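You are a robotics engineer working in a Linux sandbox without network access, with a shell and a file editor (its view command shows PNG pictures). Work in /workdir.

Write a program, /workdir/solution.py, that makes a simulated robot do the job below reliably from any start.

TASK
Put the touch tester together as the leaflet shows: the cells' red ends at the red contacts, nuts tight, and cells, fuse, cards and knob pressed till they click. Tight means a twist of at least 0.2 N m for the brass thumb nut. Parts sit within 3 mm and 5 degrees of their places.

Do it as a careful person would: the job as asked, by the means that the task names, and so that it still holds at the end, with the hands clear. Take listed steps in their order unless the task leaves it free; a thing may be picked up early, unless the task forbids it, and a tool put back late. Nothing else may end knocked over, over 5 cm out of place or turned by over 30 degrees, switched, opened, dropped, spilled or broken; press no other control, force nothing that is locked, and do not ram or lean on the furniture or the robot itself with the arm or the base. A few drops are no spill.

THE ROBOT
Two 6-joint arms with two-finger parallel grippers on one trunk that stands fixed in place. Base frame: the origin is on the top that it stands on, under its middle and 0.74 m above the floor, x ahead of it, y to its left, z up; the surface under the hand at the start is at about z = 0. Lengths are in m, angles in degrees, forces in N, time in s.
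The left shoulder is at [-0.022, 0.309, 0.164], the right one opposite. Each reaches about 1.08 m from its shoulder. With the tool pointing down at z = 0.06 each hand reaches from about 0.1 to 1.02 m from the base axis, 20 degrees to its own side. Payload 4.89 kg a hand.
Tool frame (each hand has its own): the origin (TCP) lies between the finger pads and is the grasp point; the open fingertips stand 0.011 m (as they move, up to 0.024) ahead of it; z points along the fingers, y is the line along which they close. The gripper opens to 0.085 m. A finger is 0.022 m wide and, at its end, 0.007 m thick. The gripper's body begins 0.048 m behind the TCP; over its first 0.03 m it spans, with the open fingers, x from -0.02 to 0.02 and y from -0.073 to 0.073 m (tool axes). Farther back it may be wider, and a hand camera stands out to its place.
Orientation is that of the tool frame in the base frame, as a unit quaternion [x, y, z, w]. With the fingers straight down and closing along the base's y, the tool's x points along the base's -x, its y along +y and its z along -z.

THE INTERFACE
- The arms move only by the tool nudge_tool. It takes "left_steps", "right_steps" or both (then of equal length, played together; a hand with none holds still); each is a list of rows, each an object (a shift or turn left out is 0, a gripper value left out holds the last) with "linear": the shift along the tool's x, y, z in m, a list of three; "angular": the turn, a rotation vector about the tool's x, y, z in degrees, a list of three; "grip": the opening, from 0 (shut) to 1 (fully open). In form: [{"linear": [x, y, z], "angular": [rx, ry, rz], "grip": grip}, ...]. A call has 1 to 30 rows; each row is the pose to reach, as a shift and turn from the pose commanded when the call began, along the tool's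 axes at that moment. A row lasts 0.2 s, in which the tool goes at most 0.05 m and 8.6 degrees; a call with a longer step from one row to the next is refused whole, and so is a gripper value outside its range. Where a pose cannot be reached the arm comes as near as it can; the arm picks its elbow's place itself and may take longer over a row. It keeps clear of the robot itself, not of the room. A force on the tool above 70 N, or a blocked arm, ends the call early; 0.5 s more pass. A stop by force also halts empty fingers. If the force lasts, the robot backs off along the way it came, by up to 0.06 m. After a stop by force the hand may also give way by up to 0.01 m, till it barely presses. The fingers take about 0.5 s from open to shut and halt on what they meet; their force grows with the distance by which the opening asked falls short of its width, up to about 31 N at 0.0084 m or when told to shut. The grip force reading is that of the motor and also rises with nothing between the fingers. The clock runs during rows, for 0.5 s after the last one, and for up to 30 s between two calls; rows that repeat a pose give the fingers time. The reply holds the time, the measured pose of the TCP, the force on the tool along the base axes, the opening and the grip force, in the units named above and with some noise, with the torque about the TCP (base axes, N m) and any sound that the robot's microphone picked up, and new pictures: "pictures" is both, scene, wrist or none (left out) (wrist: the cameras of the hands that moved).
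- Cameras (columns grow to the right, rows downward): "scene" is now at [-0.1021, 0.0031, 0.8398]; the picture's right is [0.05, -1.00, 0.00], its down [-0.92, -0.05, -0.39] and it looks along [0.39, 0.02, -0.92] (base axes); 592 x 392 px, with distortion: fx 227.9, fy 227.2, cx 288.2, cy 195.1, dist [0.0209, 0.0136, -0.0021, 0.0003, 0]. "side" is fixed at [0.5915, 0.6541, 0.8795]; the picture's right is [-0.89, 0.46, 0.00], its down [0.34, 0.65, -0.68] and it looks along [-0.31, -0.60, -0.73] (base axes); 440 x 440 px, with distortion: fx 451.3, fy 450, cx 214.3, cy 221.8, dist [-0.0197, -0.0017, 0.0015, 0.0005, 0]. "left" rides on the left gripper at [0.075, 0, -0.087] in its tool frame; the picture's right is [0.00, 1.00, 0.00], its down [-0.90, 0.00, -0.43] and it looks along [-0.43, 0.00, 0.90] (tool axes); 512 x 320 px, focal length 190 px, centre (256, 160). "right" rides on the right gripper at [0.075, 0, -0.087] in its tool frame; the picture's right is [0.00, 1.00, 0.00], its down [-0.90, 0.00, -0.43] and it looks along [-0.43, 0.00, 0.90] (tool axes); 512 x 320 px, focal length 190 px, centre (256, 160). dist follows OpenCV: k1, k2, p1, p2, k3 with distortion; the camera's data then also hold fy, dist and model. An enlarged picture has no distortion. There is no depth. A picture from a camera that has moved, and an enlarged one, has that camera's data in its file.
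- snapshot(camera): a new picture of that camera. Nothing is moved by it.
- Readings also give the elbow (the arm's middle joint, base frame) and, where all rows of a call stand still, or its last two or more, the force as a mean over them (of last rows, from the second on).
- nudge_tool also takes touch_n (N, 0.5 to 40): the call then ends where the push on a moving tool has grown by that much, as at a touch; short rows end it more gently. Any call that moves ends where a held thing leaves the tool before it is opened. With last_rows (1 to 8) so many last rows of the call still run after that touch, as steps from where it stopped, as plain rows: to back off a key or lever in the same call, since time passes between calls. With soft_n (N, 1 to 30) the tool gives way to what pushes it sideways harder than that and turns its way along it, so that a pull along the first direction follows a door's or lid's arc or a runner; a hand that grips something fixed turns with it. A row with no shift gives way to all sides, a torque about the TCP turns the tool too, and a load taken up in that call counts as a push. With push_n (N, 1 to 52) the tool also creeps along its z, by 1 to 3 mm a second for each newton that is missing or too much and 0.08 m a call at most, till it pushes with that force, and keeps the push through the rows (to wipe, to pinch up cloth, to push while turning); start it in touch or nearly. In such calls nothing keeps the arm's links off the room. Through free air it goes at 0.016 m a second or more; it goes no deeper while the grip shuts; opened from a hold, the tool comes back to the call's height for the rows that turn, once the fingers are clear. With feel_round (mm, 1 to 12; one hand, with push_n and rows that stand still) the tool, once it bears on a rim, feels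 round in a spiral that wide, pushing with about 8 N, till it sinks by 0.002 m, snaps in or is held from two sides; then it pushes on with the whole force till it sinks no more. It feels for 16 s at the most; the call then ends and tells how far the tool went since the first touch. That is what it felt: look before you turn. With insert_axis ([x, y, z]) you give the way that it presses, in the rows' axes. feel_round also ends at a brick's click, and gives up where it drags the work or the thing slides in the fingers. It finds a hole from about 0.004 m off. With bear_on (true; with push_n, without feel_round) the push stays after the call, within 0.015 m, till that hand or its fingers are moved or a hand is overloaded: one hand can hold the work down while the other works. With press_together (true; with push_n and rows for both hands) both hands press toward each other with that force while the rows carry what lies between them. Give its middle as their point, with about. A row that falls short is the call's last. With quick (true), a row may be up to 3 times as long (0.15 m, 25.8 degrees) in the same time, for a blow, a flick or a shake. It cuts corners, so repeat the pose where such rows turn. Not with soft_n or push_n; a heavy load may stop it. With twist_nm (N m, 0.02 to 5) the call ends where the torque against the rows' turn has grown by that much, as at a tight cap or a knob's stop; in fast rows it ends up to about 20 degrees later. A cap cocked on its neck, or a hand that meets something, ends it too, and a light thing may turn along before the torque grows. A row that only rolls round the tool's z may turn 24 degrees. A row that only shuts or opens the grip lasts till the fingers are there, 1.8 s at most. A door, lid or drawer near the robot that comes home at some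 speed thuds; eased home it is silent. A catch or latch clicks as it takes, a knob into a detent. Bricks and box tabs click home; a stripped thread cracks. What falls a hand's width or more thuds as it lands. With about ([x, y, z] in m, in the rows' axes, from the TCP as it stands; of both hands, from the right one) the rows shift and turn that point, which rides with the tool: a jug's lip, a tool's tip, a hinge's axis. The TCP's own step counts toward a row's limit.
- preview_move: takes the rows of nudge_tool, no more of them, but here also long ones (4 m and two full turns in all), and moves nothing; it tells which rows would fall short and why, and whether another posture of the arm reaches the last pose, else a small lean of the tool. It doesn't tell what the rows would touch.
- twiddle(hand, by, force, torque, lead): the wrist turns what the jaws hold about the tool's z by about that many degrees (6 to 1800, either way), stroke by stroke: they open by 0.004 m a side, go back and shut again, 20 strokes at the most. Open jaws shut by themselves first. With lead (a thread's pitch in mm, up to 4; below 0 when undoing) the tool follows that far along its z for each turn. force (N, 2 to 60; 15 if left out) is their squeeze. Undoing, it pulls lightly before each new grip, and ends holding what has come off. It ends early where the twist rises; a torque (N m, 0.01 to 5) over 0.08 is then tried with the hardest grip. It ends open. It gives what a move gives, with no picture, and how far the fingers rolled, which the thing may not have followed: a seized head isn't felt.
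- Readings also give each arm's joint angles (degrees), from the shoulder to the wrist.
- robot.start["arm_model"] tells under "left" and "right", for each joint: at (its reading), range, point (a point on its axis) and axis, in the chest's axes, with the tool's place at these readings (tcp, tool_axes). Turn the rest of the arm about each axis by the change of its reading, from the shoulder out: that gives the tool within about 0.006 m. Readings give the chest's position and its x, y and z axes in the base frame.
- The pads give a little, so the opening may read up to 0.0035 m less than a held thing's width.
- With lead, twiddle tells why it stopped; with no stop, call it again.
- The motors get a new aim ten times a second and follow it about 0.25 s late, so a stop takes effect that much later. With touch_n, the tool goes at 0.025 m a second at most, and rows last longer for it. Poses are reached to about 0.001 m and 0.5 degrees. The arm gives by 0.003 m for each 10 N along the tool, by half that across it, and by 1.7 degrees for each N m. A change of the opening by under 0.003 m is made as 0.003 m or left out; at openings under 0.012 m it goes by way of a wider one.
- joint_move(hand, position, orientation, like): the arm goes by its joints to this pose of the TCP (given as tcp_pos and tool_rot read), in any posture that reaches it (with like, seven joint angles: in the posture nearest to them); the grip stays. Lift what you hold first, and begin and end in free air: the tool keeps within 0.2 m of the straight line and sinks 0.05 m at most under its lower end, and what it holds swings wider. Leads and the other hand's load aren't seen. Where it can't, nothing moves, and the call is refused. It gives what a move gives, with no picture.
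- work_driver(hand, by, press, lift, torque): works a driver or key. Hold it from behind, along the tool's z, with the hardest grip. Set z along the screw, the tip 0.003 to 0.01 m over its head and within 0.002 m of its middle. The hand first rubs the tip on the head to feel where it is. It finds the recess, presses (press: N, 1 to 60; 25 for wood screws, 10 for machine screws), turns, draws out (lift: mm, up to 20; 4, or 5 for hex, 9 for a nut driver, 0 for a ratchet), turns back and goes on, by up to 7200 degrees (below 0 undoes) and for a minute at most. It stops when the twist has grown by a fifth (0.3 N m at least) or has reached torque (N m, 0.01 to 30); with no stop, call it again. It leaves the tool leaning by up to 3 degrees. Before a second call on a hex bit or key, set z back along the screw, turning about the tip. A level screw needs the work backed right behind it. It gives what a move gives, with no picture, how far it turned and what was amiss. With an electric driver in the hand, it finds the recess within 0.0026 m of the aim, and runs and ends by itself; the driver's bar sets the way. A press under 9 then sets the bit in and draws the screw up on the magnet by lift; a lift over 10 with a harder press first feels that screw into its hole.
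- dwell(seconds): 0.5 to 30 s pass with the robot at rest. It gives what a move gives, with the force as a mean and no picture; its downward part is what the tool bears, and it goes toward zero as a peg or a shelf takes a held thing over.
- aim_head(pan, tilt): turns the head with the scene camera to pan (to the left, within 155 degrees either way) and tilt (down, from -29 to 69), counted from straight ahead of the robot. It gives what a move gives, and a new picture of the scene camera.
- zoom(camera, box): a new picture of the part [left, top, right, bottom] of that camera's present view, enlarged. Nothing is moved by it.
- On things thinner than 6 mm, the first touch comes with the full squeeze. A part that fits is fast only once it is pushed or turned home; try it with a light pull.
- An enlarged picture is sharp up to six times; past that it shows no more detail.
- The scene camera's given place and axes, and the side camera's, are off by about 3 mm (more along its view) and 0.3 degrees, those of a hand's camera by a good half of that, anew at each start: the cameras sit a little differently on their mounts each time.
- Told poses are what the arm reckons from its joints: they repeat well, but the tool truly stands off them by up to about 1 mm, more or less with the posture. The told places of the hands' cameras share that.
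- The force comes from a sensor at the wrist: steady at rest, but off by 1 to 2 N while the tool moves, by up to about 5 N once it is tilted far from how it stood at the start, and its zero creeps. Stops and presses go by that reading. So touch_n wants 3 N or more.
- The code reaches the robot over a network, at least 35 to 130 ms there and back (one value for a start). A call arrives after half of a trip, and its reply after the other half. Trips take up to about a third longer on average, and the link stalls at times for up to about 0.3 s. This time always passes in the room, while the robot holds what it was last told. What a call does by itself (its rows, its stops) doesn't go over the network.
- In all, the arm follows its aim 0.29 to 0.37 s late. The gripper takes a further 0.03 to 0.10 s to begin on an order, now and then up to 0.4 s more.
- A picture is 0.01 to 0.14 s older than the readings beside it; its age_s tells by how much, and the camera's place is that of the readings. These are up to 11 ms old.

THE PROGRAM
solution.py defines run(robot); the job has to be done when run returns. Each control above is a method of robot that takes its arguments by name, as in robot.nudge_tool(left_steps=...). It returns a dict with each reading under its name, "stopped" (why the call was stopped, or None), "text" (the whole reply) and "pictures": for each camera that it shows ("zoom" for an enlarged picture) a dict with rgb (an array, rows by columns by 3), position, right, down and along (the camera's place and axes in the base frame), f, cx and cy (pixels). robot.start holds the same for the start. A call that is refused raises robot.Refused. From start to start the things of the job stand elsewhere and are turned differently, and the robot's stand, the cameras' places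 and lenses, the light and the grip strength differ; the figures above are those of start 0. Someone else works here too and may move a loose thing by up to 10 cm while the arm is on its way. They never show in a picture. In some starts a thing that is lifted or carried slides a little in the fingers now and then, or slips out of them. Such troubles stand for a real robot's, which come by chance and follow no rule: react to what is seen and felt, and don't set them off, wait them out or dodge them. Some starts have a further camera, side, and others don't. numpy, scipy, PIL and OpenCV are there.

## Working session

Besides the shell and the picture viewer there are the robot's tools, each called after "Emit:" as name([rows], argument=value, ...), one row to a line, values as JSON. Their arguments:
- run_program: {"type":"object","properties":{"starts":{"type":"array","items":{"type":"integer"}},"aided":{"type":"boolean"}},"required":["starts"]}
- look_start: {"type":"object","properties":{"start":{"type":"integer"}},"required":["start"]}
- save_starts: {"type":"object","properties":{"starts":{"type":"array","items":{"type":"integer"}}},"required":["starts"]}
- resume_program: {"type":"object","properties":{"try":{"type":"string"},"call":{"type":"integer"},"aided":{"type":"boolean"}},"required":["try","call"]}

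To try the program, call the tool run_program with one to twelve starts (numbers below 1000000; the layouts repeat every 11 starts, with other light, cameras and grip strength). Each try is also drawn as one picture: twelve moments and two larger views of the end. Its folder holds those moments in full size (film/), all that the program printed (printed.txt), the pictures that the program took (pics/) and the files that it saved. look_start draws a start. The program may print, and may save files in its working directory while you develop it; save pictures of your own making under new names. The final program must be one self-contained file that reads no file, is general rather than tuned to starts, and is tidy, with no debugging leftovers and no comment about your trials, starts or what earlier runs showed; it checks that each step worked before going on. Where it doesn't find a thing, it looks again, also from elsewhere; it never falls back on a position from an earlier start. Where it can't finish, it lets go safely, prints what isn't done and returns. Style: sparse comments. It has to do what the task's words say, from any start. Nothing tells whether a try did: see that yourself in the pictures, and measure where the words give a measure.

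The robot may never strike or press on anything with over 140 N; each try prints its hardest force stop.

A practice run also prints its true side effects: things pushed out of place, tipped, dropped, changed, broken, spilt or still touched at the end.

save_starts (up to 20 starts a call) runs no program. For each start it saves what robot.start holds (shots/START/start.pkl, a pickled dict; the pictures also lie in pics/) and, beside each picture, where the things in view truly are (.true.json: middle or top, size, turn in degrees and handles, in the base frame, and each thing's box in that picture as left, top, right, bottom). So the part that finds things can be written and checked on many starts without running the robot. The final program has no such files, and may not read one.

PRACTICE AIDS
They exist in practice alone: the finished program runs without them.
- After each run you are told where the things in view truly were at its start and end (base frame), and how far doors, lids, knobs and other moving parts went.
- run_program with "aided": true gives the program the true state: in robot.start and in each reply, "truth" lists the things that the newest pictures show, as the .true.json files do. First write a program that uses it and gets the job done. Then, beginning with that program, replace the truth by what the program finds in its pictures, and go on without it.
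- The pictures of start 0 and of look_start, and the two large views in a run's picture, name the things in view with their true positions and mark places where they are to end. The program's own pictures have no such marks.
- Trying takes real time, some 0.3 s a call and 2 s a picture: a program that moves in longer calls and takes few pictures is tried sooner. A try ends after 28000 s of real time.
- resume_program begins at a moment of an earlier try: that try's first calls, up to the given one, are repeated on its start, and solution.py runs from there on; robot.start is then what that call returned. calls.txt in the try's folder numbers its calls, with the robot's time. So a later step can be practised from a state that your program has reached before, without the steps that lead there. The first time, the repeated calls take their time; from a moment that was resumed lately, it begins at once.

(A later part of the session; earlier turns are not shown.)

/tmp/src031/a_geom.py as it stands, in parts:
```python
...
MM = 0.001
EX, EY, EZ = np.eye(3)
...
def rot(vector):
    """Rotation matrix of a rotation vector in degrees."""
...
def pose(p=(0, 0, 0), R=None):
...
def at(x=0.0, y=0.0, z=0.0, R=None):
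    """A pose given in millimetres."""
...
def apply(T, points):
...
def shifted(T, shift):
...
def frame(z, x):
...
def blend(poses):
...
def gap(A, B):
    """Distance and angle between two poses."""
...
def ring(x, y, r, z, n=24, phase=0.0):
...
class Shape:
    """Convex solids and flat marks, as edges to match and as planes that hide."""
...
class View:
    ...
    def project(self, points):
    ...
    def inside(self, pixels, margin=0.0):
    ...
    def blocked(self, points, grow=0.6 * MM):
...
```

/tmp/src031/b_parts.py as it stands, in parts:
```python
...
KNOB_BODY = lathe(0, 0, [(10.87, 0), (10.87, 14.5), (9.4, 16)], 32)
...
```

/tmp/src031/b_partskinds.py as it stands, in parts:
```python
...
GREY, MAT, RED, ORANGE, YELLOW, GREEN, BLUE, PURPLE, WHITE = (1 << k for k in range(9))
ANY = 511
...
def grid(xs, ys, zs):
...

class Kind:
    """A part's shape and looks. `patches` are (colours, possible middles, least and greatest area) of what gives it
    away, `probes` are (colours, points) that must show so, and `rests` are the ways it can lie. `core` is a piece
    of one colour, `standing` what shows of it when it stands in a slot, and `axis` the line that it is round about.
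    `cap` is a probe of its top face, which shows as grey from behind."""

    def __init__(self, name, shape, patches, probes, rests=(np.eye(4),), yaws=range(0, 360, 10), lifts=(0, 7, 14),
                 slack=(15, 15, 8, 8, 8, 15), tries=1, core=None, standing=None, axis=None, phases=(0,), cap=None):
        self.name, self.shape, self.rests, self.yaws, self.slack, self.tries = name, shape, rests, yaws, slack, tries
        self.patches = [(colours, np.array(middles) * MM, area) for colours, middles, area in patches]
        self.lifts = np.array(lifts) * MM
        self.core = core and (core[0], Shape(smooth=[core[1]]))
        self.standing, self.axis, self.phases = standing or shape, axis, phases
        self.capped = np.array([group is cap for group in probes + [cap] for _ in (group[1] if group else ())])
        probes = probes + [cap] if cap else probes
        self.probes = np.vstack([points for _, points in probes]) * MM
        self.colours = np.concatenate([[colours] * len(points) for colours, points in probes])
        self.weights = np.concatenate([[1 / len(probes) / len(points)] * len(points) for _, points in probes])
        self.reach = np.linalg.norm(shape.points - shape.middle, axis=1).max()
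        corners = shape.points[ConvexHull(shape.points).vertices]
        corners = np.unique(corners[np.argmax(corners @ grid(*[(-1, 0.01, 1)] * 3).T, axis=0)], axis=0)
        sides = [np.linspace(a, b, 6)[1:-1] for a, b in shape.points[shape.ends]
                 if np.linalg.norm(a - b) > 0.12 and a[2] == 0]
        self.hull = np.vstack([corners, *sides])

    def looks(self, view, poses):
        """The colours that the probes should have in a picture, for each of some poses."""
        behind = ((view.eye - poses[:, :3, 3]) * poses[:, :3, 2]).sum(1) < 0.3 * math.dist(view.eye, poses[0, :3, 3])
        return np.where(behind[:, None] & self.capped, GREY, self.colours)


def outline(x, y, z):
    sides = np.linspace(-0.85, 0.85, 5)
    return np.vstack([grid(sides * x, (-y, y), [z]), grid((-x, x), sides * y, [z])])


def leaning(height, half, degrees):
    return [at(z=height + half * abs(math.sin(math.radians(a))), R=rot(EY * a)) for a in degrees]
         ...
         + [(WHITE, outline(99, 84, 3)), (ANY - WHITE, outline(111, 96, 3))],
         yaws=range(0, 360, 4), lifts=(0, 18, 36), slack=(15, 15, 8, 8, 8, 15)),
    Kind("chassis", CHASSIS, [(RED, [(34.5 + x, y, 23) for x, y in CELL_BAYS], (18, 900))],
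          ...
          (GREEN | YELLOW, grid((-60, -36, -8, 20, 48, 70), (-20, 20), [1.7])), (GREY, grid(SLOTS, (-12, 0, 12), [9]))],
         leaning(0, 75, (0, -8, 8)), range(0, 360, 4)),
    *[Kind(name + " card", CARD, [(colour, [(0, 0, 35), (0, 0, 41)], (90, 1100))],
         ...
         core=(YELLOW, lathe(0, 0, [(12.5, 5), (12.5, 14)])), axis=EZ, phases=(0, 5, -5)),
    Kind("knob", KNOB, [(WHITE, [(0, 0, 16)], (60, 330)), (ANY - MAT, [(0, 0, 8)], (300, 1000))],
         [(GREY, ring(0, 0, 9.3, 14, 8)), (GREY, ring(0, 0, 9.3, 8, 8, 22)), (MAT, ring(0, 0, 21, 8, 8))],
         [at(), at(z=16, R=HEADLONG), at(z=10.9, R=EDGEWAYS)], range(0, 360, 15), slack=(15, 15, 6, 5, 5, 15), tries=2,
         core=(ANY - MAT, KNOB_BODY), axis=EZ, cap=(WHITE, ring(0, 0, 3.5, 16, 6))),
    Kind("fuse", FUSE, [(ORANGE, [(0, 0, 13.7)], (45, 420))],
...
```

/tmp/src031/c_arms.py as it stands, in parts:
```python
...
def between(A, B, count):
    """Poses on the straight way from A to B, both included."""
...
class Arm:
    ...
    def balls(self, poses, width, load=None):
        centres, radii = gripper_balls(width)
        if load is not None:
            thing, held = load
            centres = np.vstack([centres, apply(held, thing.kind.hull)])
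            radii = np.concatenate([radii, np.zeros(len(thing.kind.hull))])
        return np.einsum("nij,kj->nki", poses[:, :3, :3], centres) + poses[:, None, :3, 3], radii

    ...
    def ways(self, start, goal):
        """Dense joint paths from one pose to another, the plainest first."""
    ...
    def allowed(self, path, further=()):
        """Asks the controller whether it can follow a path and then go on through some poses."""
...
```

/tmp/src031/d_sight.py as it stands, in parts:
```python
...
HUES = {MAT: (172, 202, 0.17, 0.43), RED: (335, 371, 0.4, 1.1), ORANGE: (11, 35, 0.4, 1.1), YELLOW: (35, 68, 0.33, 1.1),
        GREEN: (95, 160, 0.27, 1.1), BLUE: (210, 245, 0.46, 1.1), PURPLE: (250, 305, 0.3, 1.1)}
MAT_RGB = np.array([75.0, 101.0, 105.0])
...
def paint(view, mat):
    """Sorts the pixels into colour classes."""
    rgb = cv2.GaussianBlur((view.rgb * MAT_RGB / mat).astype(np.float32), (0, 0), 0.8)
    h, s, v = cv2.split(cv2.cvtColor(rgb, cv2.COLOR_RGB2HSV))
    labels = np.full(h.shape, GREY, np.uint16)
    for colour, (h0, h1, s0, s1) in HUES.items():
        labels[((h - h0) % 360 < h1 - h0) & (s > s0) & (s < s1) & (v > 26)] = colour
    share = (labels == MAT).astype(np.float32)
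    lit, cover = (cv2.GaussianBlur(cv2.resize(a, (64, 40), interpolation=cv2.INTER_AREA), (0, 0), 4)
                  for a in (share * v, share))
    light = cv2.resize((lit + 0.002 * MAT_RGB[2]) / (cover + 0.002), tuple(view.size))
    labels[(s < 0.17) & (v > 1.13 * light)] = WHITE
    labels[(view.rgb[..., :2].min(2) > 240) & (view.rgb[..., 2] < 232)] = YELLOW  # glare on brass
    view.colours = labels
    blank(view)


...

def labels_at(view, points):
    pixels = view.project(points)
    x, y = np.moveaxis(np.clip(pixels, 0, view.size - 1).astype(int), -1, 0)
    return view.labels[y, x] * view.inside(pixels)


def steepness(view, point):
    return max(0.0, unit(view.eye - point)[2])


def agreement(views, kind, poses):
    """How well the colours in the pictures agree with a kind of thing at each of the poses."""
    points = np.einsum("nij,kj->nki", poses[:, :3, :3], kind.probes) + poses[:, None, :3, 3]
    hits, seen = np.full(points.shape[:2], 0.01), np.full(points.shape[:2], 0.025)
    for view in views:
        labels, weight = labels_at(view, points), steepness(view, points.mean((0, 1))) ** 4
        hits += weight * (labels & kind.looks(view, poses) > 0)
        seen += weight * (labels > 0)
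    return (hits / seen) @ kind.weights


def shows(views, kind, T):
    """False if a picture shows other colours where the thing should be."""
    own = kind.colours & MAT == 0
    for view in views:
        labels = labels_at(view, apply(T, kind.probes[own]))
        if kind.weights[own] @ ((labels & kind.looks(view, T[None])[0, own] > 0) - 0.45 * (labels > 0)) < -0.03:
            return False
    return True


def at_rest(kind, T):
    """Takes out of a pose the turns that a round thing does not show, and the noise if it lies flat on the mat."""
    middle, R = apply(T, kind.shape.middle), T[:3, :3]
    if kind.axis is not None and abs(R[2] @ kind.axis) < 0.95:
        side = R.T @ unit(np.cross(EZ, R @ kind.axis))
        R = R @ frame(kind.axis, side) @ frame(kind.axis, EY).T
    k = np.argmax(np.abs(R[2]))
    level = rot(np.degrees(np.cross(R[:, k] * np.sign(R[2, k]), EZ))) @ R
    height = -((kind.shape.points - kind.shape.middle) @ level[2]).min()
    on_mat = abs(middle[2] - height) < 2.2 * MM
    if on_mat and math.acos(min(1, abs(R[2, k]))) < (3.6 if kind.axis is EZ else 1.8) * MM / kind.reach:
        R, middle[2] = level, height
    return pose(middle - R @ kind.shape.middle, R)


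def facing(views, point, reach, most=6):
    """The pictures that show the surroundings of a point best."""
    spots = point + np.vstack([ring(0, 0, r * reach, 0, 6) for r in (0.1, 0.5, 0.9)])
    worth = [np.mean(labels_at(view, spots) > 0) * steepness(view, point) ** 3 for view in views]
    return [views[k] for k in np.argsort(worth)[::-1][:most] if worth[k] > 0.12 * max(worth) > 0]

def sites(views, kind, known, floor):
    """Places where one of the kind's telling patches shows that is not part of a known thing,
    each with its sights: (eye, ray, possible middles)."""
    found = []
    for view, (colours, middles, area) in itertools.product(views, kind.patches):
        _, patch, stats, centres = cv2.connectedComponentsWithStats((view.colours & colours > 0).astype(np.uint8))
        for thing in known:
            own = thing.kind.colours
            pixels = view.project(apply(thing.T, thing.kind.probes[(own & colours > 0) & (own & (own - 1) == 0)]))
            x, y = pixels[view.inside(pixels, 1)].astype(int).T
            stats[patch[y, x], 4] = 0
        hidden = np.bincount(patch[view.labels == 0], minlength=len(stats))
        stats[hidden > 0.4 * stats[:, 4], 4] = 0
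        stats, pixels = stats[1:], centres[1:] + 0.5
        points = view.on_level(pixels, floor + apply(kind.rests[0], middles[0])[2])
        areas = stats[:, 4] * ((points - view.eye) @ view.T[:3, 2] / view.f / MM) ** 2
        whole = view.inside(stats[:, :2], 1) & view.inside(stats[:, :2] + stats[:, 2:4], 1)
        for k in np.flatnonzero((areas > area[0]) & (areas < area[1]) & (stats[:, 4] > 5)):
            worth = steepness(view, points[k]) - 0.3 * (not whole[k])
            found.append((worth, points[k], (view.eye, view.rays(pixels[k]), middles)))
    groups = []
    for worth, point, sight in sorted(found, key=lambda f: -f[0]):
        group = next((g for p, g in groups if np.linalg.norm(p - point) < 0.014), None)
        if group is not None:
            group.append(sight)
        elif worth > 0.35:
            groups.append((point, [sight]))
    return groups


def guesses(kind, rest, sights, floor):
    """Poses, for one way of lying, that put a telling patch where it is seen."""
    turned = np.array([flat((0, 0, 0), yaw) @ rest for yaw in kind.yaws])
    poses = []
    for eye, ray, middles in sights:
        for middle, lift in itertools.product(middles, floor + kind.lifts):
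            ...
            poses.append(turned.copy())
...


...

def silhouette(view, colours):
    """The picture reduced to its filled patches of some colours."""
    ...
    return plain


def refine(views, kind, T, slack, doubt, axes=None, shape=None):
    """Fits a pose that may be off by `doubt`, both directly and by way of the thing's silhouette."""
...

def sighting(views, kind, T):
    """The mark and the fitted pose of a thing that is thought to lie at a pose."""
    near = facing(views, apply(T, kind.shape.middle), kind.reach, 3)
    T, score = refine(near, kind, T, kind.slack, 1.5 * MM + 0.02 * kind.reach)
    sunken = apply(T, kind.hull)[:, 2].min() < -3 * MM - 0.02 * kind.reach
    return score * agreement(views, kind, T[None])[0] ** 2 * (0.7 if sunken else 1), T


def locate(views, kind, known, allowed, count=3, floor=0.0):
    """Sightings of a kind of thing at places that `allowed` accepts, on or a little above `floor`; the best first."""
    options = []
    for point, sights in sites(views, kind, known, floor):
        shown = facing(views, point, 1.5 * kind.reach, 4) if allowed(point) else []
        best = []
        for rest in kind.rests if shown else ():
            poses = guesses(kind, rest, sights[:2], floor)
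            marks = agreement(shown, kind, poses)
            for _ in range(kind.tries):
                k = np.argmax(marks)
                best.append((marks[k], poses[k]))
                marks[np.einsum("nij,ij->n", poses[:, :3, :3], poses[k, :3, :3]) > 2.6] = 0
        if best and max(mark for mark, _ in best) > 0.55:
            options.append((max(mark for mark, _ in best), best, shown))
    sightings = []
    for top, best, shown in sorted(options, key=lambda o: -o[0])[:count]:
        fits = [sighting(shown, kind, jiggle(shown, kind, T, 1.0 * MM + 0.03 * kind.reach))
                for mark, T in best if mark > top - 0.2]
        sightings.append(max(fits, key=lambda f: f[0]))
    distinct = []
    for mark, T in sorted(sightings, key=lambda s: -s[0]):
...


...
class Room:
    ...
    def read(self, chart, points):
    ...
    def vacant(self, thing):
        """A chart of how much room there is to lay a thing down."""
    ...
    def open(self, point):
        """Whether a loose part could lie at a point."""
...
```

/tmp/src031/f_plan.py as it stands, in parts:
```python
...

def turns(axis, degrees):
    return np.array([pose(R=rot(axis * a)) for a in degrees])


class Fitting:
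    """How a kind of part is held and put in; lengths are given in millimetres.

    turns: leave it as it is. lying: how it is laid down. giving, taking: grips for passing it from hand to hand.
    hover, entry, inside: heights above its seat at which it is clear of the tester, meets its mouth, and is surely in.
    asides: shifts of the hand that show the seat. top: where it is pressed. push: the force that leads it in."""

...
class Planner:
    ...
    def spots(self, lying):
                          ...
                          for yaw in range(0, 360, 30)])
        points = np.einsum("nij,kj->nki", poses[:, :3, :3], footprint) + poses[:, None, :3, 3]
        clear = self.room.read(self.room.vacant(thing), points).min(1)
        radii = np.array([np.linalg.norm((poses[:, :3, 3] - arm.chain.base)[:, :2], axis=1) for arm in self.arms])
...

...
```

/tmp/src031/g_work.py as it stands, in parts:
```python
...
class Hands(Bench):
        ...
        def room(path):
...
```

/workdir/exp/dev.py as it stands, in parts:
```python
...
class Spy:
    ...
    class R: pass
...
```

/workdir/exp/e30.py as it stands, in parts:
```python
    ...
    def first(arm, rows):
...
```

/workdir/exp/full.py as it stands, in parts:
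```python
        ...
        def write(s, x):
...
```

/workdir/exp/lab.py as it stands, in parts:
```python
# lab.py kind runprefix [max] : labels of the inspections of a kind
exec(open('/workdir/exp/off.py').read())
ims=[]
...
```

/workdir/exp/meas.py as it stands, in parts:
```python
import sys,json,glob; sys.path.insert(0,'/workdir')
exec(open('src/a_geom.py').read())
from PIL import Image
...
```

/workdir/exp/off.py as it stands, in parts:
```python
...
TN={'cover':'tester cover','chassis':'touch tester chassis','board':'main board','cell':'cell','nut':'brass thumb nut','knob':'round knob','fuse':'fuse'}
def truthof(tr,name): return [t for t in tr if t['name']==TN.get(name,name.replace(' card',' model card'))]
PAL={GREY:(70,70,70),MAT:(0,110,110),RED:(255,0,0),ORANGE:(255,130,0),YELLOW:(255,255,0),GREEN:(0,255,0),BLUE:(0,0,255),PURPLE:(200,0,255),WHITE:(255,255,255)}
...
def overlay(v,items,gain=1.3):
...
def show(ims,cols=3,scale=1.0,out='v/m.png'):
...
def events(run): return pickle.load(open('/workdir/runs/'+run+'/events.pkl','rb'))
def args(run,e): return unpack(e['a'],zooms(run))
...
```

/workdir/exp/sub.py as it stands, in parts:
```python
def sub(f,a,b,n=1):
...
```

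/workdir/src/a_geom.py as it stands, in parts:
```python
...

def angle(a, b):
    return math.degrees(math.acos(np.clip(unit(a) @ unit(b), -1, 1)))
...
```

```bash
cd /workdir && python - <<'E'
exec(open('exp/sub.py').read())
K='src/b_partskinds.py'; D='src/d_sight.py'; E_='src/e_job.py'; F='src/f_plan.py'; G='src/g_work.py'; H='src/h_job.py'
between(K,'class Kind:','    def looks(','''class Kind:
    """A part's shape and looks. `patches` are (colours, possible middles, least and greatest area) of what gives it
    away, `probes` are (colours, points) that must show so, `rests` are the ways it usually lies, and after a fall
    it may be tipped by up to `topple`. `core` is a piece of one colour, `standing` what shows of it when it stands
    in a slot, and `axis` the line that it is round about. `cap` is a probe of its top face, grey from behind."""

    def __init__(self, name, shape, patches, probes, rests=(np.eye(4),), yaws=range(0, 360, 10), lifts=(0, 7, 14),
                 slack=(15, 15, 8, 8, 8, 15), tries=1, core=None, standing=None, axis=None, phases=(0,), cap=None,
                 topple=180):
        self.name, self.shape, self.rests, self.yaws, self.slack, self.tries = name, shape, rests, yaws, slack, tries
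        self.patches = [(colours, np.array(middles) * MM, area) for colours, middles, area in patches]
        self.lifts = np.array(lifts) * MM
        self.core = core and (core[0], Shape(smooth=[core[1]]))
        self.standing, self.axis, self.phases = standing or shape, axis, phases
        self.capped = np.array([group is cap for group in probes + [cap] for _ in (group[1] if group else ())])
        probes = probes + [cap] if cap else probes
        self.probes = np.vstack([points for _, points in probes]) * MM
        self.colours = np.concatenate([[colours] * len(points) for colours, points in probes])
        self.weights = np.concatenate([[1 / len(probes) / len(points)] * len(points) for _, points in probes])
        self.reach = np.linalg.norm(shape.points - shape.middle, axis=1).max()
        corners = shape.points[ConvexHull(shape.points).vertices]
        corners = np.unique(corners[np.argmax(corners @ grid(*[(-1, 0.01, 1)] * 3).T, axis=0)], axis=0)
        sides = [np.linspace(a, b, 6)[1:-1] for a, b in shape.points[shape.ends]
                 if np.linalg.norm(a - b) > 0.12 and a[2] == 0]
        self.hull = np.vstack([corners, *sides])
        if axis is None:
            tips = np.degrees(np.arccos(np.linspace(1, math.cos(math.radians(topple)), 70)))
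            attitudes = [rot(EY * a) @ rot(EZ * 137.5 * k) for k, a in enumerate(tips)]
        else:
            attitudes = [rot(EY * a) @ frame(axis, EY).T for a in range(0, 181, 15)]
        self.tumbles = [self.grounded(R) for R in attitudes]

    def grounded(self, R):
        """The pose in which it touches the table in an attitude."""
        return pose(-EZ * (self.shape.points @ R[2]).min(), R)

''')
sub(K,"yaws=range(0, 360, 4), lifts=(0, 18, 36), slack=(15, 15, 8, 8, 8, 15)),","yaws=range(0, 360, 4), lifts=(0, 18, 36), topple=30),")
sub(K,"leaning(0, 75, (0, -8, 8)), range(0, 360, 4)),","leaning(0, 75, (0, -8, 8)), range(0, 360, 4), topple=65),")
sub(K,"(ANY - MAT, [(0, 0, 8)], (300, 1000))],","(GREY, [(0, 0, 8)], (180, 900))],")
sub(K,"(MAT, ring(0, 0, 21, 8, 8))],\n         [at(), at(z=16","(ANY - GREY, ring(0, 0, 21, 8, 8))],\n         [at(), at(z=16")
sub(K,"core=(ANY - MAT, KNOB_BODY)","core=(GREY, KNOB_BODY)")
sub(D,"GREEN: (95, 160, 0.27, 1.1)","GREEN: (95, 160, 0.15, 1.1)")
sub(D,"    labels[(s < 0.17) & (v > 1.13 * light)] = WHITE\n","    labels[(labels == MAT) & (v < 0.6 * light)] = GREY\n    labels[(labels == GREY) & (s < 0.22) & (v > 1.08 * light)] = WHITE\n")
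between(D,'def labels_at(','def steepness(','''def labels_of(view, pixels):
    x, y = np.moveaxis(np.clip(pixels, 0, view.size - 1).astype(int), -1, 0)
    return view.labels[y, x] * view.inside(pixels)


def labels_at(view, points):
    return labels_of(view, view.project(points))


def placed(poses, points):
    """Points in the frames of several poses, as (poses, points, 3)."""
    return np.einsum("nij,kj->nki", poses[:, :3, :3], points) + poses[:, None, :3, 3]


''')
between(D,'def agreement(','def at_rest(','''def agreement(views, kind, poses):
    """How well the colours in the pictures agree with a kind of thing at each of the poses."""
    points = placed(poses, kind.probes)
    hits, seen = np.full(points.shape[:2], 0.01), np.full(points.shape[:2], 0.025)
    for view in views:
        labels, weight = labels_at(view, points), steepness(view, points.mean((0, 1))) ** 4
        if len(poses) == 1:
            labels = labels * ~view.blocked(points[0], -1 * MM)
        hits += weight * (labels & kind.looks(view, poses) > 0)
        seen += weight * (labels > 0)
    return (hits / seen) @ kind.weights


def likeness(views, kind, poses):
    """The agreement, weighed by how well the outline of the thing's core follows the edge of its colour."""
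    marks = agreement(views, kind, poses)
    if kind.core:
        (colours, core), ways = kind.core, ring(0, 0, 1, 0, 12)[:, :2]
        best = np.argsort(-marks)[:2500]
        points, hits = placed(poses[best], core.points), []
        for view in views:
            pixels = view.project(points)
            rim = np.take_along_axis(pixels, np.argmax(pixels @ ways.T, axis=1)[..., None], axis=1)
            for step in np.array([-2.5, -1, 1, 2.5]) * MM * view.f / math.dist(view.eye, points[0, 0]):
                labels = labels_of(view, rim + step * ways)
                hits.append(np.where(labels > 0, (labels & colours > 0) == (step < 0), 0.6).mean(1))
        marks *= np.bincount(best, np.mean(hits, axis=0), len(marks))
    return marks


def shows(views, kind, T):
    """False if a picture shows other colours where the thing should be."""
    own = kind.colours & MAT == 0
    points = apply(T, kind.probes[own])
    for view in views:
        labels = labels_at(view, points) * ~view.blocked(points, -1 * MM)
        if kind.weights[own] @ ((labels & kind.looks(view, T[None])[0, own] > 0) - 0.45 * (labels > 0)) < -0.03:
            return False
    return True


''')
sub(D,"def sites(views, kind, known, floor):","def sites(views, kind, known, floor, least):")
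sub(D,"(areas > area[0]) &","(areas > least * area[0]) &")
between(D,'def guesses(','def silhouette(','''def guesses(kind, rest, sights, lifts):
    """Poses, for one way of lying, that put a telling patch where it is seen."""
    turned = turns(EZ, kind.yaws) @ rest
    poses = []
    for eye, ray, middles in sights:
        for middle, lift in itertools.product(middles, lifts):
            point = eye + ray * (apply(rest, middle)[2] + lift - eye[2]) / ray[2]
            poses.append(turned.copy())
            poses[-1][:, :3, 3] = point - turned[:, :3, :3] @ middle
    return np.concatenate(poses)


def unlike_best(kind, poses, marks, count):
    """The marks and poses of the best guesses that differ in their attitudes."""
    best = []
    for _ in range(count):
        k = np.argmax(marks)
        best.append((marks[k], poses[k]))
        turn = poses[k, :3, :3].T @ poses[:, :3, :3]
        alike = np.trace(turn, axis1=1, axis2=2) > 2.6 if kind.axis is None else turn @ kind.axis @ kind.axis > 0.85
        marks = np.where(alike, 0, marks)
    return best


def jiggle(views, kind, T, tumbled):
    """Tries small shifts and turns for a better agreement of colours."""
    chance = np.random.default_rng(0)
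    middle = apply(T, kind.shape.middle)
    for scale in (1.0, 1.0, 0.5) if tumbled else (1.0, 0.5):
        steps = chance.normal(0, scale * (1.0 * MM + 0.03 * kind.reach), (300 if tumbled else 120, 6))
        steps *= 1 if tumbled else (1, 1, 0, 0, 0, 1)
        steps[0] = 0
        poses = np.tile(np.eye(4), (len(steps), 1, 1))
        poses[:, :3, :3] = Rotation.from_rotvec(steps[:, 3:] / max(kind.reach, 0.01 if tumbled else 0.02)).as_matrix()
        poses[:, :3, 3] = middle + steps[:, :3]
        poses = poses @ shifted(T, -middle)
        marks = (likeness if tumbled else agreement)(views, kind, poses)
        best = poses[marks >= marks.max() - 0.012]
        T = blend(best) if gap(best[0], best[-1])[1] < 15 else best[0]
    return T


''')
between(D,'def sighting(','    distinct = []','''def sighting(views, kind, T):
    """The mark and the fitted pose of a thing that is thought to lie at a pose."""
    near = facing(views, apply(T, kind.shape.middle), kind.reach, 3)
    T, score = refine(near, kind, T, kind.slack, 1.5 * MM + 0.02 * kind.reach)
    sunken = apply(T, kind.hull)[:, 2].min() < -3 * MM - 0.02 * kind.reach
    return score * agreement(views, kind, T[None])[0] ** 2 * (0.7 if sunken else 1), T


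def locate(views, kind, known, allowed, count=3, floor=0.0, tumbled=False):
    """Sightings of a kind of thing at places that `allowed` accepts, the best first. It lies in a usual way on or
    a little above `floor`, or else has tumbled into any attitude."""
    options = []
    for point, sights in sites(views, kind, known, floor, 0.4 if tumbled else 1):
        shown = facing(views, point, 1.5 * kind.reach + 0.01 * tumbled, 4) if allowed(point) else []
        best = []
        if shown and tumbled:
            poses = np.concatenate([guesses(kind, rest, sights[:1], np.arange(0, 0.056, 0.005)) for rest in kind.tumbles])
            best = unlike_best(kind, poses, likeness(shown, kind, poses), 8)
        for rest in kind.rests if shown and not tumbled else ():
            poses = guesses(kind, rest, sights[:2], floor + kind.lifts)
            best += unlike_best(kind, poses, agreement(shown, kind, poses), kind.tries)
        if best and max(mark for mark, _ in best) > (0.4 if tumbled else 0.55):
            options.append((max(mark for mark, _ in best), best, shown))
    sightings = []
    for top, best, shown in sorted(options, key=lambda o: -o[0])[:count]:
        fits = [sighting(shown, kind, jiggle(shown, kind, T, tumbled)) for mark, T in best if mark > top - 0.2]
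        mark, T = max(fits, key=lambda f: f[0])
        sightings.append((mark * (0.9 if tumbled else 1), T))
''')
sub(F,'''def turns(axis, degrees):
    return np.array([pose(R=rot(axis * a)) for a in degrees])


''','')
sub('src/a_geom.py','''def angle(a, b):''','''def turns(axis, degrees):
    return np.array([pose(R=rot(axis * a)) for a in degrees])


def placed(poses, points):
    """Points given in the frames of several poses, as an array of poses by points."""
    return np.einsum("nij,kj->nki", poses[:, :3, :3], points) + poses[:, None, :3, 3]


def angle(a, b):''')
sub(D,'''def placed(poses, points):
    """Points in the frames of several poses, as (poses, points, 3)."""
    return np.einsum("nij,kj->nki", poses[:, :3, :3], points) + poses[:, None, :3, 3]


''','')
sub('src/c_arms.py','''np.einsum("nij,kj->nki", poses[:, :3, :3], centres) + poses[:, None, :3, 3], radii''','placed(poses, centres), radii')
sub(F,'''        points = np.einsum("nij,kj->nki", poses[:, :3, :3], footprint) + poses[:, None, :3, 3]
        clear = self.room.read(self.room.vacant(thing), points).min(1)''','''        clear = self.room.read(self.room.vacant(thing), placed(poses, footprint)).min(1)''')
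E
cat > exp/t1.py <<'E'
# t1.py RUN call [kind]: replay a recorded locate, plain and tumbled
exec(open('/workdir/exp/off.py').read())
run,n=sys.argv[1],int(sys.argv[2])
e=[e for e in events(run) if e['n']==n and e['f']=='locate'][0]; a=args(run,e); views,kind,known=a[:3]
if e['by']=='search':
    for v in views: v.screens+=[(t.kind.shape,t.T) for t in known]
print([t for t in e['truth'] if t[0]==TN.get(kind.name,kind.name.replace(' card',' model card'))])
ims=[]
for tumbled in (False,True):
    t0=time.time(); r=locate(views,kind,known,lambda p:p[0]<0.47,3,a[5] if len(a)>5 else 0,tumbled)
    print(tumbled,round(time.time()-t0,1),[(round(m,2),(apply(T,kind.shape.middle)*1000).round(1),T[2,:3].round(2)) for m,T in r])
    for v in facing(views,r[0][1][:3,3],0.02,3) if r else []:
        im=overlay(v,[(kind.shape,r[0][1])]); x,y=v.project(apply(r[0][1],kind.shape.middle)).astype(int); h=int(1.6*kind.reach*v.f/math.dist(v.eye,r[0][1][:3,3]))
        im=np.pad(im,((h,h),(h,h),(0,0)))[y:y+2*h,x:x+2*h]; ims.append(cv2.resize(im,(320,320)))
if ims: show(ims,6,0.8)
E
python exp/t1.py 031_start23 210; python exp/t1.py 031_start23 265; python exp/t1.py 031_start36 708;  python exp/t1.py 031_start36 714; python exp/t1.py 031_start26 119;  python exp/t1.py 031_start10 614
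```

```text
[('cell', [0.288, -0.458, 0.009], -126.0), ('cell', [0.123, -0.035, 0.041], 64.0)]
[('cell', [0.288, -0.458, 0.009], -126.0), ('cell', [0.123, -0.035, 0.041], 64.0)]
[('round knob', [0.285, 0.24, 0.011], -54.0)]
[('round knob', [0.285, 0.24, 0.011], -54.0)]
[('main board', [0.146, -0.099, 0.044], -161.0)]
[('brass thumb nut', [0.277, -0.076, 0.046], 146.0), ('brass thumb nut', [0.419, 0.249, 0.007], 167.0)]Traceback (most recent call last):
  File "<stdin>", line 3, in <module>
  File "<string>", line 4, in between
FileNotFoundError: [Errno 2] No such file or directory: '/workdir/src/src/b_partskinds.py'
Traceback (most recent call last):
  File "/workdir/exp/t1.py", line 10, in <module>
    t0=time.time(); r=locate(views,kind,known,lambda p:p[0]<0.47,3,a[5] if len(a)>5 else 0,tumbled)
                      ~~~~~~^^^^^^^^^^^^^^^^^^^^^^^^^^^^^^^^^^^^^^^^^^^^^^^^^^^^^^^^^^^^^^^^^^^^^^^
TypeError: locate() takes from 4 to 6 positional arguments but 7 were given
Traceback (most recent call last):
  File "/workdir/exp/t1.py", line 10, in <module>
    t0=time.time(); r=locate(views,kind,known,lambda p:p[0]<0.47,3,a[5] if len(a)>5 else 0,tumbled)
                      ~~~~~~^^^^^^^^^^^^^^^^^^^^^^^^^^^^^^^^^^^^^^^^^^^^^^^^^^^^^^^^^^^^^^^^^^^^^^^
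TypeError: locate() takes from 4 to 6 positional arguments but 7 were given
Traceback (most recent call last):
  File "/workdir/exp/t1.py", line 10, in <module>
    t0=time.time(); r=locate(views,kind,known,lambda p:p[0]<0.47,3,a[5] if len(a)>5 else 0,tumbled)
                      ~~~~~~^^^^^^^^^^^^^^^^^^^^^^^^^^^^^^^^^^^^^^^^^^^^^^^^^^^^^^^^^^^^^^^^^^^^^^^
TypeError: locate() takes from 4 to 6 positional arguments but 7 were given
Traceback (most recent call last):
  File "/workdir/exp/t1.py", line 10, in <module>
    t0=time.time(); r=locate(views,kind,known,lambda p:p[0]<0.47,3,a[5] if len(a)>5 else 0,tumbled)
                      ~~~~~~^^^^^^^^^^^^^^^^^^^^^^^^^^^^^^^^^^^^^^^^^^^^^^^^^^^^^^^^^^^^^^^^^^^^^^^
TypeError: locate() takes from 4 to 6 positional arguments but 7 were given
Traceback (most recent call last):
  File "/workdir/exp/t1.py", line 10, in <module>
    t0=time.time(); r=locate(views,kind,known,lambda p:p[0]<0.47,3,a[5] if len(a)>5 else 0,tumbled)
                      ~~~~~~^^^^^^^^^^^^^^^^^^^^^^^^^^^^^^^^^^^^^^^^^^^^^^^^^^^^^^^^^^^^^^^^^^^^^^^
TypeError: locate() takes from 4 to 6 positional arguments but 7 were given
Traceback (most recent call last):
  File "/workdir/exp/t1.py", line 10, in <module>
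    t0=time.time(); r=locate(views,kind,known,lambda p:p[0]<0.47,3,a[5] if len(a)>5 else 0,tumbled)
                      ~~~~~~^^^^^^^^^^^^^^^^^^^^^^^^^^^^^^^^^^^^^^^^^^^^^^^^^^^^^^^^^^^^^^^^^^^^^^^
TypeError: locate() takes from 4 to 6 positional arguments but 7 were given
```

```bash
cd /workdir && cat exp/sub.py; ls -t /tmp/bash_jobs.*/ | head -3; for d in $(ls -td /tmp/bash_jobs.*/* | head -2); do ls $d; done
```

```text
def sub(f,a,b,n=1):
    f='/workdir/src/'+f; s=open(f).read(); assert s.count(a)>=1,(f,a); open(f,'w').write(s.replace(a,b,n))
def between(f,a,b,new):
    f='/workdir/src/'+f; s=open(f).read(); i=s.index(a); j=s.index(b,i) if b else len(s); open(f,'w').write(s[:i]+new+s[j:])
e18e626d9d49
pid
stderr
stdout
waiter
```

```bash
cd /workdir && cat > exp/sub.py <<'E'
import glob as _g
def _p(f): return _g.glob('/workdir/src/'+f.replace('src/','')+'*')[0]
def sub(f,a,b,n=1):
    f=_p(f); s=open(f).read()
    if a not in s: print('!!! NOT FOUND',f,a[:70]); return
    open(f,'w').write(s.replace(a,b,n))
def between(f,a,b,new):
    f=_p(f); s=open(f).read()
    if a not in s or (b and b not in s[s.index(a):]): print('!!! NOT FOUND',f,a[:70]); return
    i=s.index(a); j=s.index(b,i) if b else len(s); open(f,'w').write(s[:i]+new+s[j:])
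A,P,K,C,D,E_,F,G,H='a_','b_parts.py','b_partskinds','c_','d_','e_','f_','g_','h_'
E
python - <<'E'
exec(open('exp/sub.py').read())
between(K,'''    """A part's shape and looks.''','''        self.name, self.shape''','''    """A part's shape and looks. `patches` are (colours, possible middles, least and greatest area) of what gives it
    away, `probes` are (colours, points) that must show so, `rests` are the ways it usually lies, and after a fall
    it may be tipped by up to `topple`. `core` is a piece of one colour, `standing` what shows of it when it stands
    in a slot, and `axis` the line that it is round about. `cap` is a probe of its top face, grey from behind."""

    def __init__(self, name, shape, patches, probes, rests=(np.eye(4),), yaws=range(0, 360, 10), lifts=(0, 7, 14),
                 slack=(15, 15, 8, 8, 8, 15), tries=1, core=None, standing=None, axis=None, phases=(0,), cap=None,
                 topple=180):
''')
sub(K,'''        self.hull = np.vstack([corners, *sides])
''','''        self.hull = np.vstack([corners, *sides])
        if axis is None:
            tips = np.degrees(np.arccos(np.linspace(1, math.cos(math.radians(topple)), 70)))
            attitudes = [rot(EY * a) @ rot(EZ * 137.5 * k) for k, a in enumerate(tips)]
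        else:
            attitudes = [rot(EY * a) @ frame(axis, EY).T for a in range(0, 181, 15)]
        self.tumbles = [self.grounded(R) for R in attitudes]

    def grounded(self, R):
        """The pose in which it touches the table in an attitude."""
        return pose(-EZ * (self.shape.points @ R[2]).min(), R)
''')
sub(K,"yaws=range(0, 360, 4), lifts=(0, 18, 36), slack=(15, 15, 8, 8, 8, 15)),","yaws=range(0, 360, 4), lifts=(0, 18, 36), topple=30),")
sub(K,"leaning(0, 75, (0, -8, 8)), range(0, 360, 4)),","leaning(0, 75, (0, -8, 8)), range(0, 360, 4), topple=65),")
sub(K,"(ANY - MAT, [(0, 0, 8)], (300, 1000))],","(GREY, [(0, 0, 8)], (180, 900))],")
sub(K,"(MAT, ring(0, 0, 21, 8, 8))],\n         [at(), at(z=16","(ANY - GREY, ring(0, 0, 21, 8, 8))],\n         [at(), at(z=16")
sub(K,"core=(ANY - MAT, KNOB_BODY)","core=(GREY, KNOB_BODY)")
sub(D,"GREEN: (95, 160, 0.27, 1.1)","GREEN: (95, 160, 0.15, 1.1)")
sub(D,"    labels[(s < 0.17) & (v > 1.13 * light)] = WHITE\n","    labels[(labels == MAT) & (v < 0.6 * light)] = GREY\n    labels[(labels == GREY) & (s < 0.22) & (v > 1.08 * light)] = WHITE\n")
between(D,'def labels_at(','def steepness(','''def labels_of(view, pixels):
    x, y = np.moveaxis(np.clip(pixels, 0, view.size - 1).astype(int), -1, 0)
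    return view.labels[y, x] * view.inside(pixels)


def labels_at(view, points):
    return labels_of(view, view.project(points))


''')
between(D,'def agreement(','def at_rest(','''def agreement(views, kind, poses):
    """How well the colours in the pictures agree with a kind of thing at each of the poses."""
    points = placed(poses, kind.probes)
    hits, seen = np.full(points.shape[:2], 0.01), np.full(points.shape[:2], 0.025)
    for view in views:
        labels, weight = labels_at(view, points), steepness(view, points.mean((0, 1))) ** 4
        if len(poses) == 1:
            labels = labels * ~view.blocked(points[0], -1 * MM)
        hits += weight * (labels & kind.looks(view, poses) > 0)
        seen += weight * (labels > 0)
    return (hits / seen) @ kind.weights


def likeness(views, kind, poses):
    """The agreement, weighed by how well the outline of the thing's core follows the edge of its colour."""
    marks = agreement(views, kind, poses)
    if kind.core:
        (colours, core), ways = kind.core, ring(0, 0, 1, 0, 12)[:, :2]
        best = np.argsort(-marks)[:2500]
        points, hits = placed(poses[best], core.points), []
        for view in views:
            pixels = view.project(points)
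            rim = np.take_along_axis(pixels, np.argmax(pixels @ ways.T, axis=1)[..., None], axis=1)
            for step in np.array([-2.5, -1, 1, 2.5]) * MM * view.f / math.dist(view.eye, points[0, 0]):
                labels = labels_of(view, rim + step * ways)
                hits.append(np.where(labels > 0, (labels & colours > 0) == (step < 0), 0.6).mean(1))
        marks *= np.bincount(best, np.mean(hits, axis=0), len(marks))
    return marks


def shows(views, kind, T):
    """False if a picture shows other colours where the thing should be."""
    own = kind.colours & MAT == 0
    points = apply(T, kind.probes[own])
    for view in views:
        labels = labels_at(view, points) * ~view.blocked(points, -1 * MM)
        if kind.weights[own] @ ((labels & kind.looks(view, T[None])[0, own] > 0) - 0.45 * (labels > 0)) < -0.03:
            return False
    return True


''')
sub(D,"def sites(views, kind, known, floor):","def sites(views, kind, known, floor, least):")
sub(D,"(areas > area[0]) &","(areas > least * area[0]) &")
between(D,'def guesses(','def silhouette(','''def guesses(kind, rest, sights, lifts):
    """Poses, for one way of lying, that put a telling patch where it is seen."""
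    turned = turns(EZ, kind.yaws) @ rest
    poses = []
    for eye, ray, middles in sights:
        for middle, lift in itertools.product(middles, lifts):
            point = eye + ray * (apply(rest, middle)[2] + lift - eye[2]) / ray[2]
            poses.append(turned.copy())
            poses[-1][:, :3, 3] = point - turned[:, :3, :3] @ middle
    return np.concatenate(poses)


def unlike_best(kind, poses, marks, count):
    """The marks and poses of the best guesses that differ in their attitudes."""
    best = []
    for _ in range(count):
        k = np.argmax(marks)
        best.append((marks[k], poses[k]))
        turn = poses[k, :3, :3].T @ poses[:, :3, :3]
        alike = np.trace(turn, axis1=1, axis2=2) > 2.6 if kind.axis is None else turn @ kind.axis @ kind.axis > 0.85
        marks = np.where(alike, 0, marks)
    return best


def jiggle(views, kind, T, tumbled):
    """Tries small shifts and turns for a better agreement of colours."""
    chance = np.random.default_rng(0)
    middle = apply(T, kind.shape.middle)
    for scale in (1.0, 1.0, 0.5) if tumbled else (1.0, 0.5):
        steps = chance.normal(0, scale * (1.0 * MM + 0.03 * kind.reach), (300 if tumbled else 120, 6))
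        steps *= 1 if tumbled else (1, 1, 0, 0, 0, 1)
        steps[0] = 0
        poses = np.tile(np.eye(4), (len(steps), 1, 1))
        poses[:, :3, :3] = Rotation.from_rotvec(steps[:, 3:] / max(kind.reach, 0.01 if tumbled else 0.02)).as_matrix()
        poses[:, :3, 3] = middle + steps[:, :3]
        poses = poses @ shifted(T, -middle)
        marks = (likeness if tumbled else agreement)(views, kind, poses)
        best = poses[marks >= marks.max() - 0.012]
        T = blend(best) if gap(best[0], best[-1])[1] < 15 else best[0]
    return T


''')
between(D,'def locate(','    distinct = []','''def locate(views, kind, known, allowed, count=3, floor=0.0, tumbled=False):
    """Sightings of a kind of thing at places that `allowed` accepts, the best first. It lies in a usual way on or
    a little above `floor`, or else has tumbled into any attitude."""
    options = []
    for point, sights in sites(views, kind, known, floor, 0.4 if tumbled else 1):
        shown = facing(views, point, 1.5 * kind.reach + 0.01 * tumbled, 4) if allowed(point) else []
        best = []
        if shown and tumbled:
            poses = np.concatenate([guesses(kind, rest, sights[:1], np.arange(0, 0.056, 0.005)) for rest in kind.tumbles])
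            best = unlike_best(kind, poses, likeness(shown, kind, poses), 8)
        for rest in kind.rests if shown and not tumbled else ():
            poses = guesses(kind, rest, sights[:2], floor + kind.lifts)
            best += unlike_best(kind, poses, agreement(shown, kind, poses), kind.tries)
        if best and max(mark for mark, _ in best) > (0.4 if tumbled else 0.55):
            options.append((max(mark for mark, _ in best), best, shown))
    sightings = []
    for top, best, shown in sorted(options, key=lambda o: -o[0])[:count]:
        fits = [sighting(shown, kind, jiggle(shown, kind, T, tumbled)) for mark, T in best if mark > top - 0.2]
        mark, T = max(fits, key=lambda f: f[0])
        sightings.append((mark * (0.9 if tumbled else 1), T))
''')
sub(F,'''def turns(axis, degrees):
    return np.array([pose(R=rot(axis * a)) for a in degrees])


''','')
sub(A,'''def angle(a, b):''','''def turns(axis, degrees):
    return np.array([pose(R=rot(axis * a)) for a in degrees])


def placed(poses, points):
    """Points given in the frames of several poses, as an array of poses by points."""
    return np.einsum("nij,kj->nki", poses[:, :3, :3], points) + poses[:, None, :3, 3]


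def angle(a, b):''')
sub(C,'''np.einsum("nij,kj->nki", poses[:, :3, :3], centres) + poses[:, None, :3, 3], radii''','placed(poses, centres), radii')
sub(F,'''        points = np.einsum("nij,kj->nki", poses[:, :3, :3], footprint) + poses[:, None, :3, 3]
        clear = self.room.read(self.room.vacant(thing), points).min(1)''','''        clear = self.room.read(self.room.vacant(thing), placed(poses, footprint)).min(1)''')
E
python exp/t1.py 031_start23 265; python exp/t1.py 031_start36 708;  python exp/t1.py 031_start36 714; python exp/t1.py 031_start26 119;  python exp/t1.py 031_start10 614;python exp/t1.py 031_start23 210
```

```text
[('cell', [0.288, -0.458, 0.009], -126.0), ('cell', [0.123, -0.035, 0.041], 64.0)]
False 0.0 []
True 0.5 [(np.float64(0.29), array([145.5, -43.7,  92.2]), array([ 0.95, -0.29, -0.15]))]
[('round knob', [0.285, 0.24, 0.011], -54.0)]
False 0.6 [(np.float64(0.68), array([284.1, 240.8,  10.5]), array([0.  , 1.  , 0.07])), (np.float64(0.0), array([215.6,  81.5,  15. ]), array([0., 0., 1.])), (np.float64(0.0), array([284.1,  94.4,   8. ]), array([ 0.,  0., -1.]))]
True 2.5 [(np.float64(0.65), array([284.2, 240.9,  10.5]), array([ 0.14, -0.99,  0.1 ])), (np.float64(0.1), array([223.3,  94.7,  33.7]), array([ 0.12, -0.68,  0.73]))]
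[('round knob', [0.285, 0.24, 0.011], -54.0)]
False 0.5 [(np.float64(0.4), array([284.1, 241.5,   9.7]), array([-0.06,  0.99,  0.1 ]))]
True 1.7 [(np.float64(0.37), array([284.1, 241.5,   9.7]), array([-0.3 , -0.95,  0.1 ]))]
[('main board', [0.146, -0.099, 0.044], -161.0)]
False 0.6 [(np.float64(0.48), array([146.2, -99.9,  44.7]), array([-0.18,  0.06,  0.98]))]
True 1.8 [(np.float64(0.41), array([ 146.4, -100.4,   44.8]), array([-0.18,  0.04,  0.98]))]
[('brass thumb nut', [0.277, -0.076, 0.046], 146.0), ('brass thumb nut', [0.419, 0.249, 0.007], 167.0)]
False 0.8 [(np.float64(0.8), array([420.2, 248.7,   7.2]), array([ 0.01,  0.02, -1.  ]))]
True 1.8 [(np.float64(0.58), array([420.4, 248.8,   6.9]), array([-0.08, -0.13, -0.99]))]
[('cell', [0.288, -0.458, 0.009], -126.0), ('cell', [0.123, -0.035, 0.041], 64.0)]
False 0.0 []
True 1.0 [(np.float64(0.43), array([124.1, -35.1,  41.1]), array([ 0.94, -0.31,  0.16]))]
```

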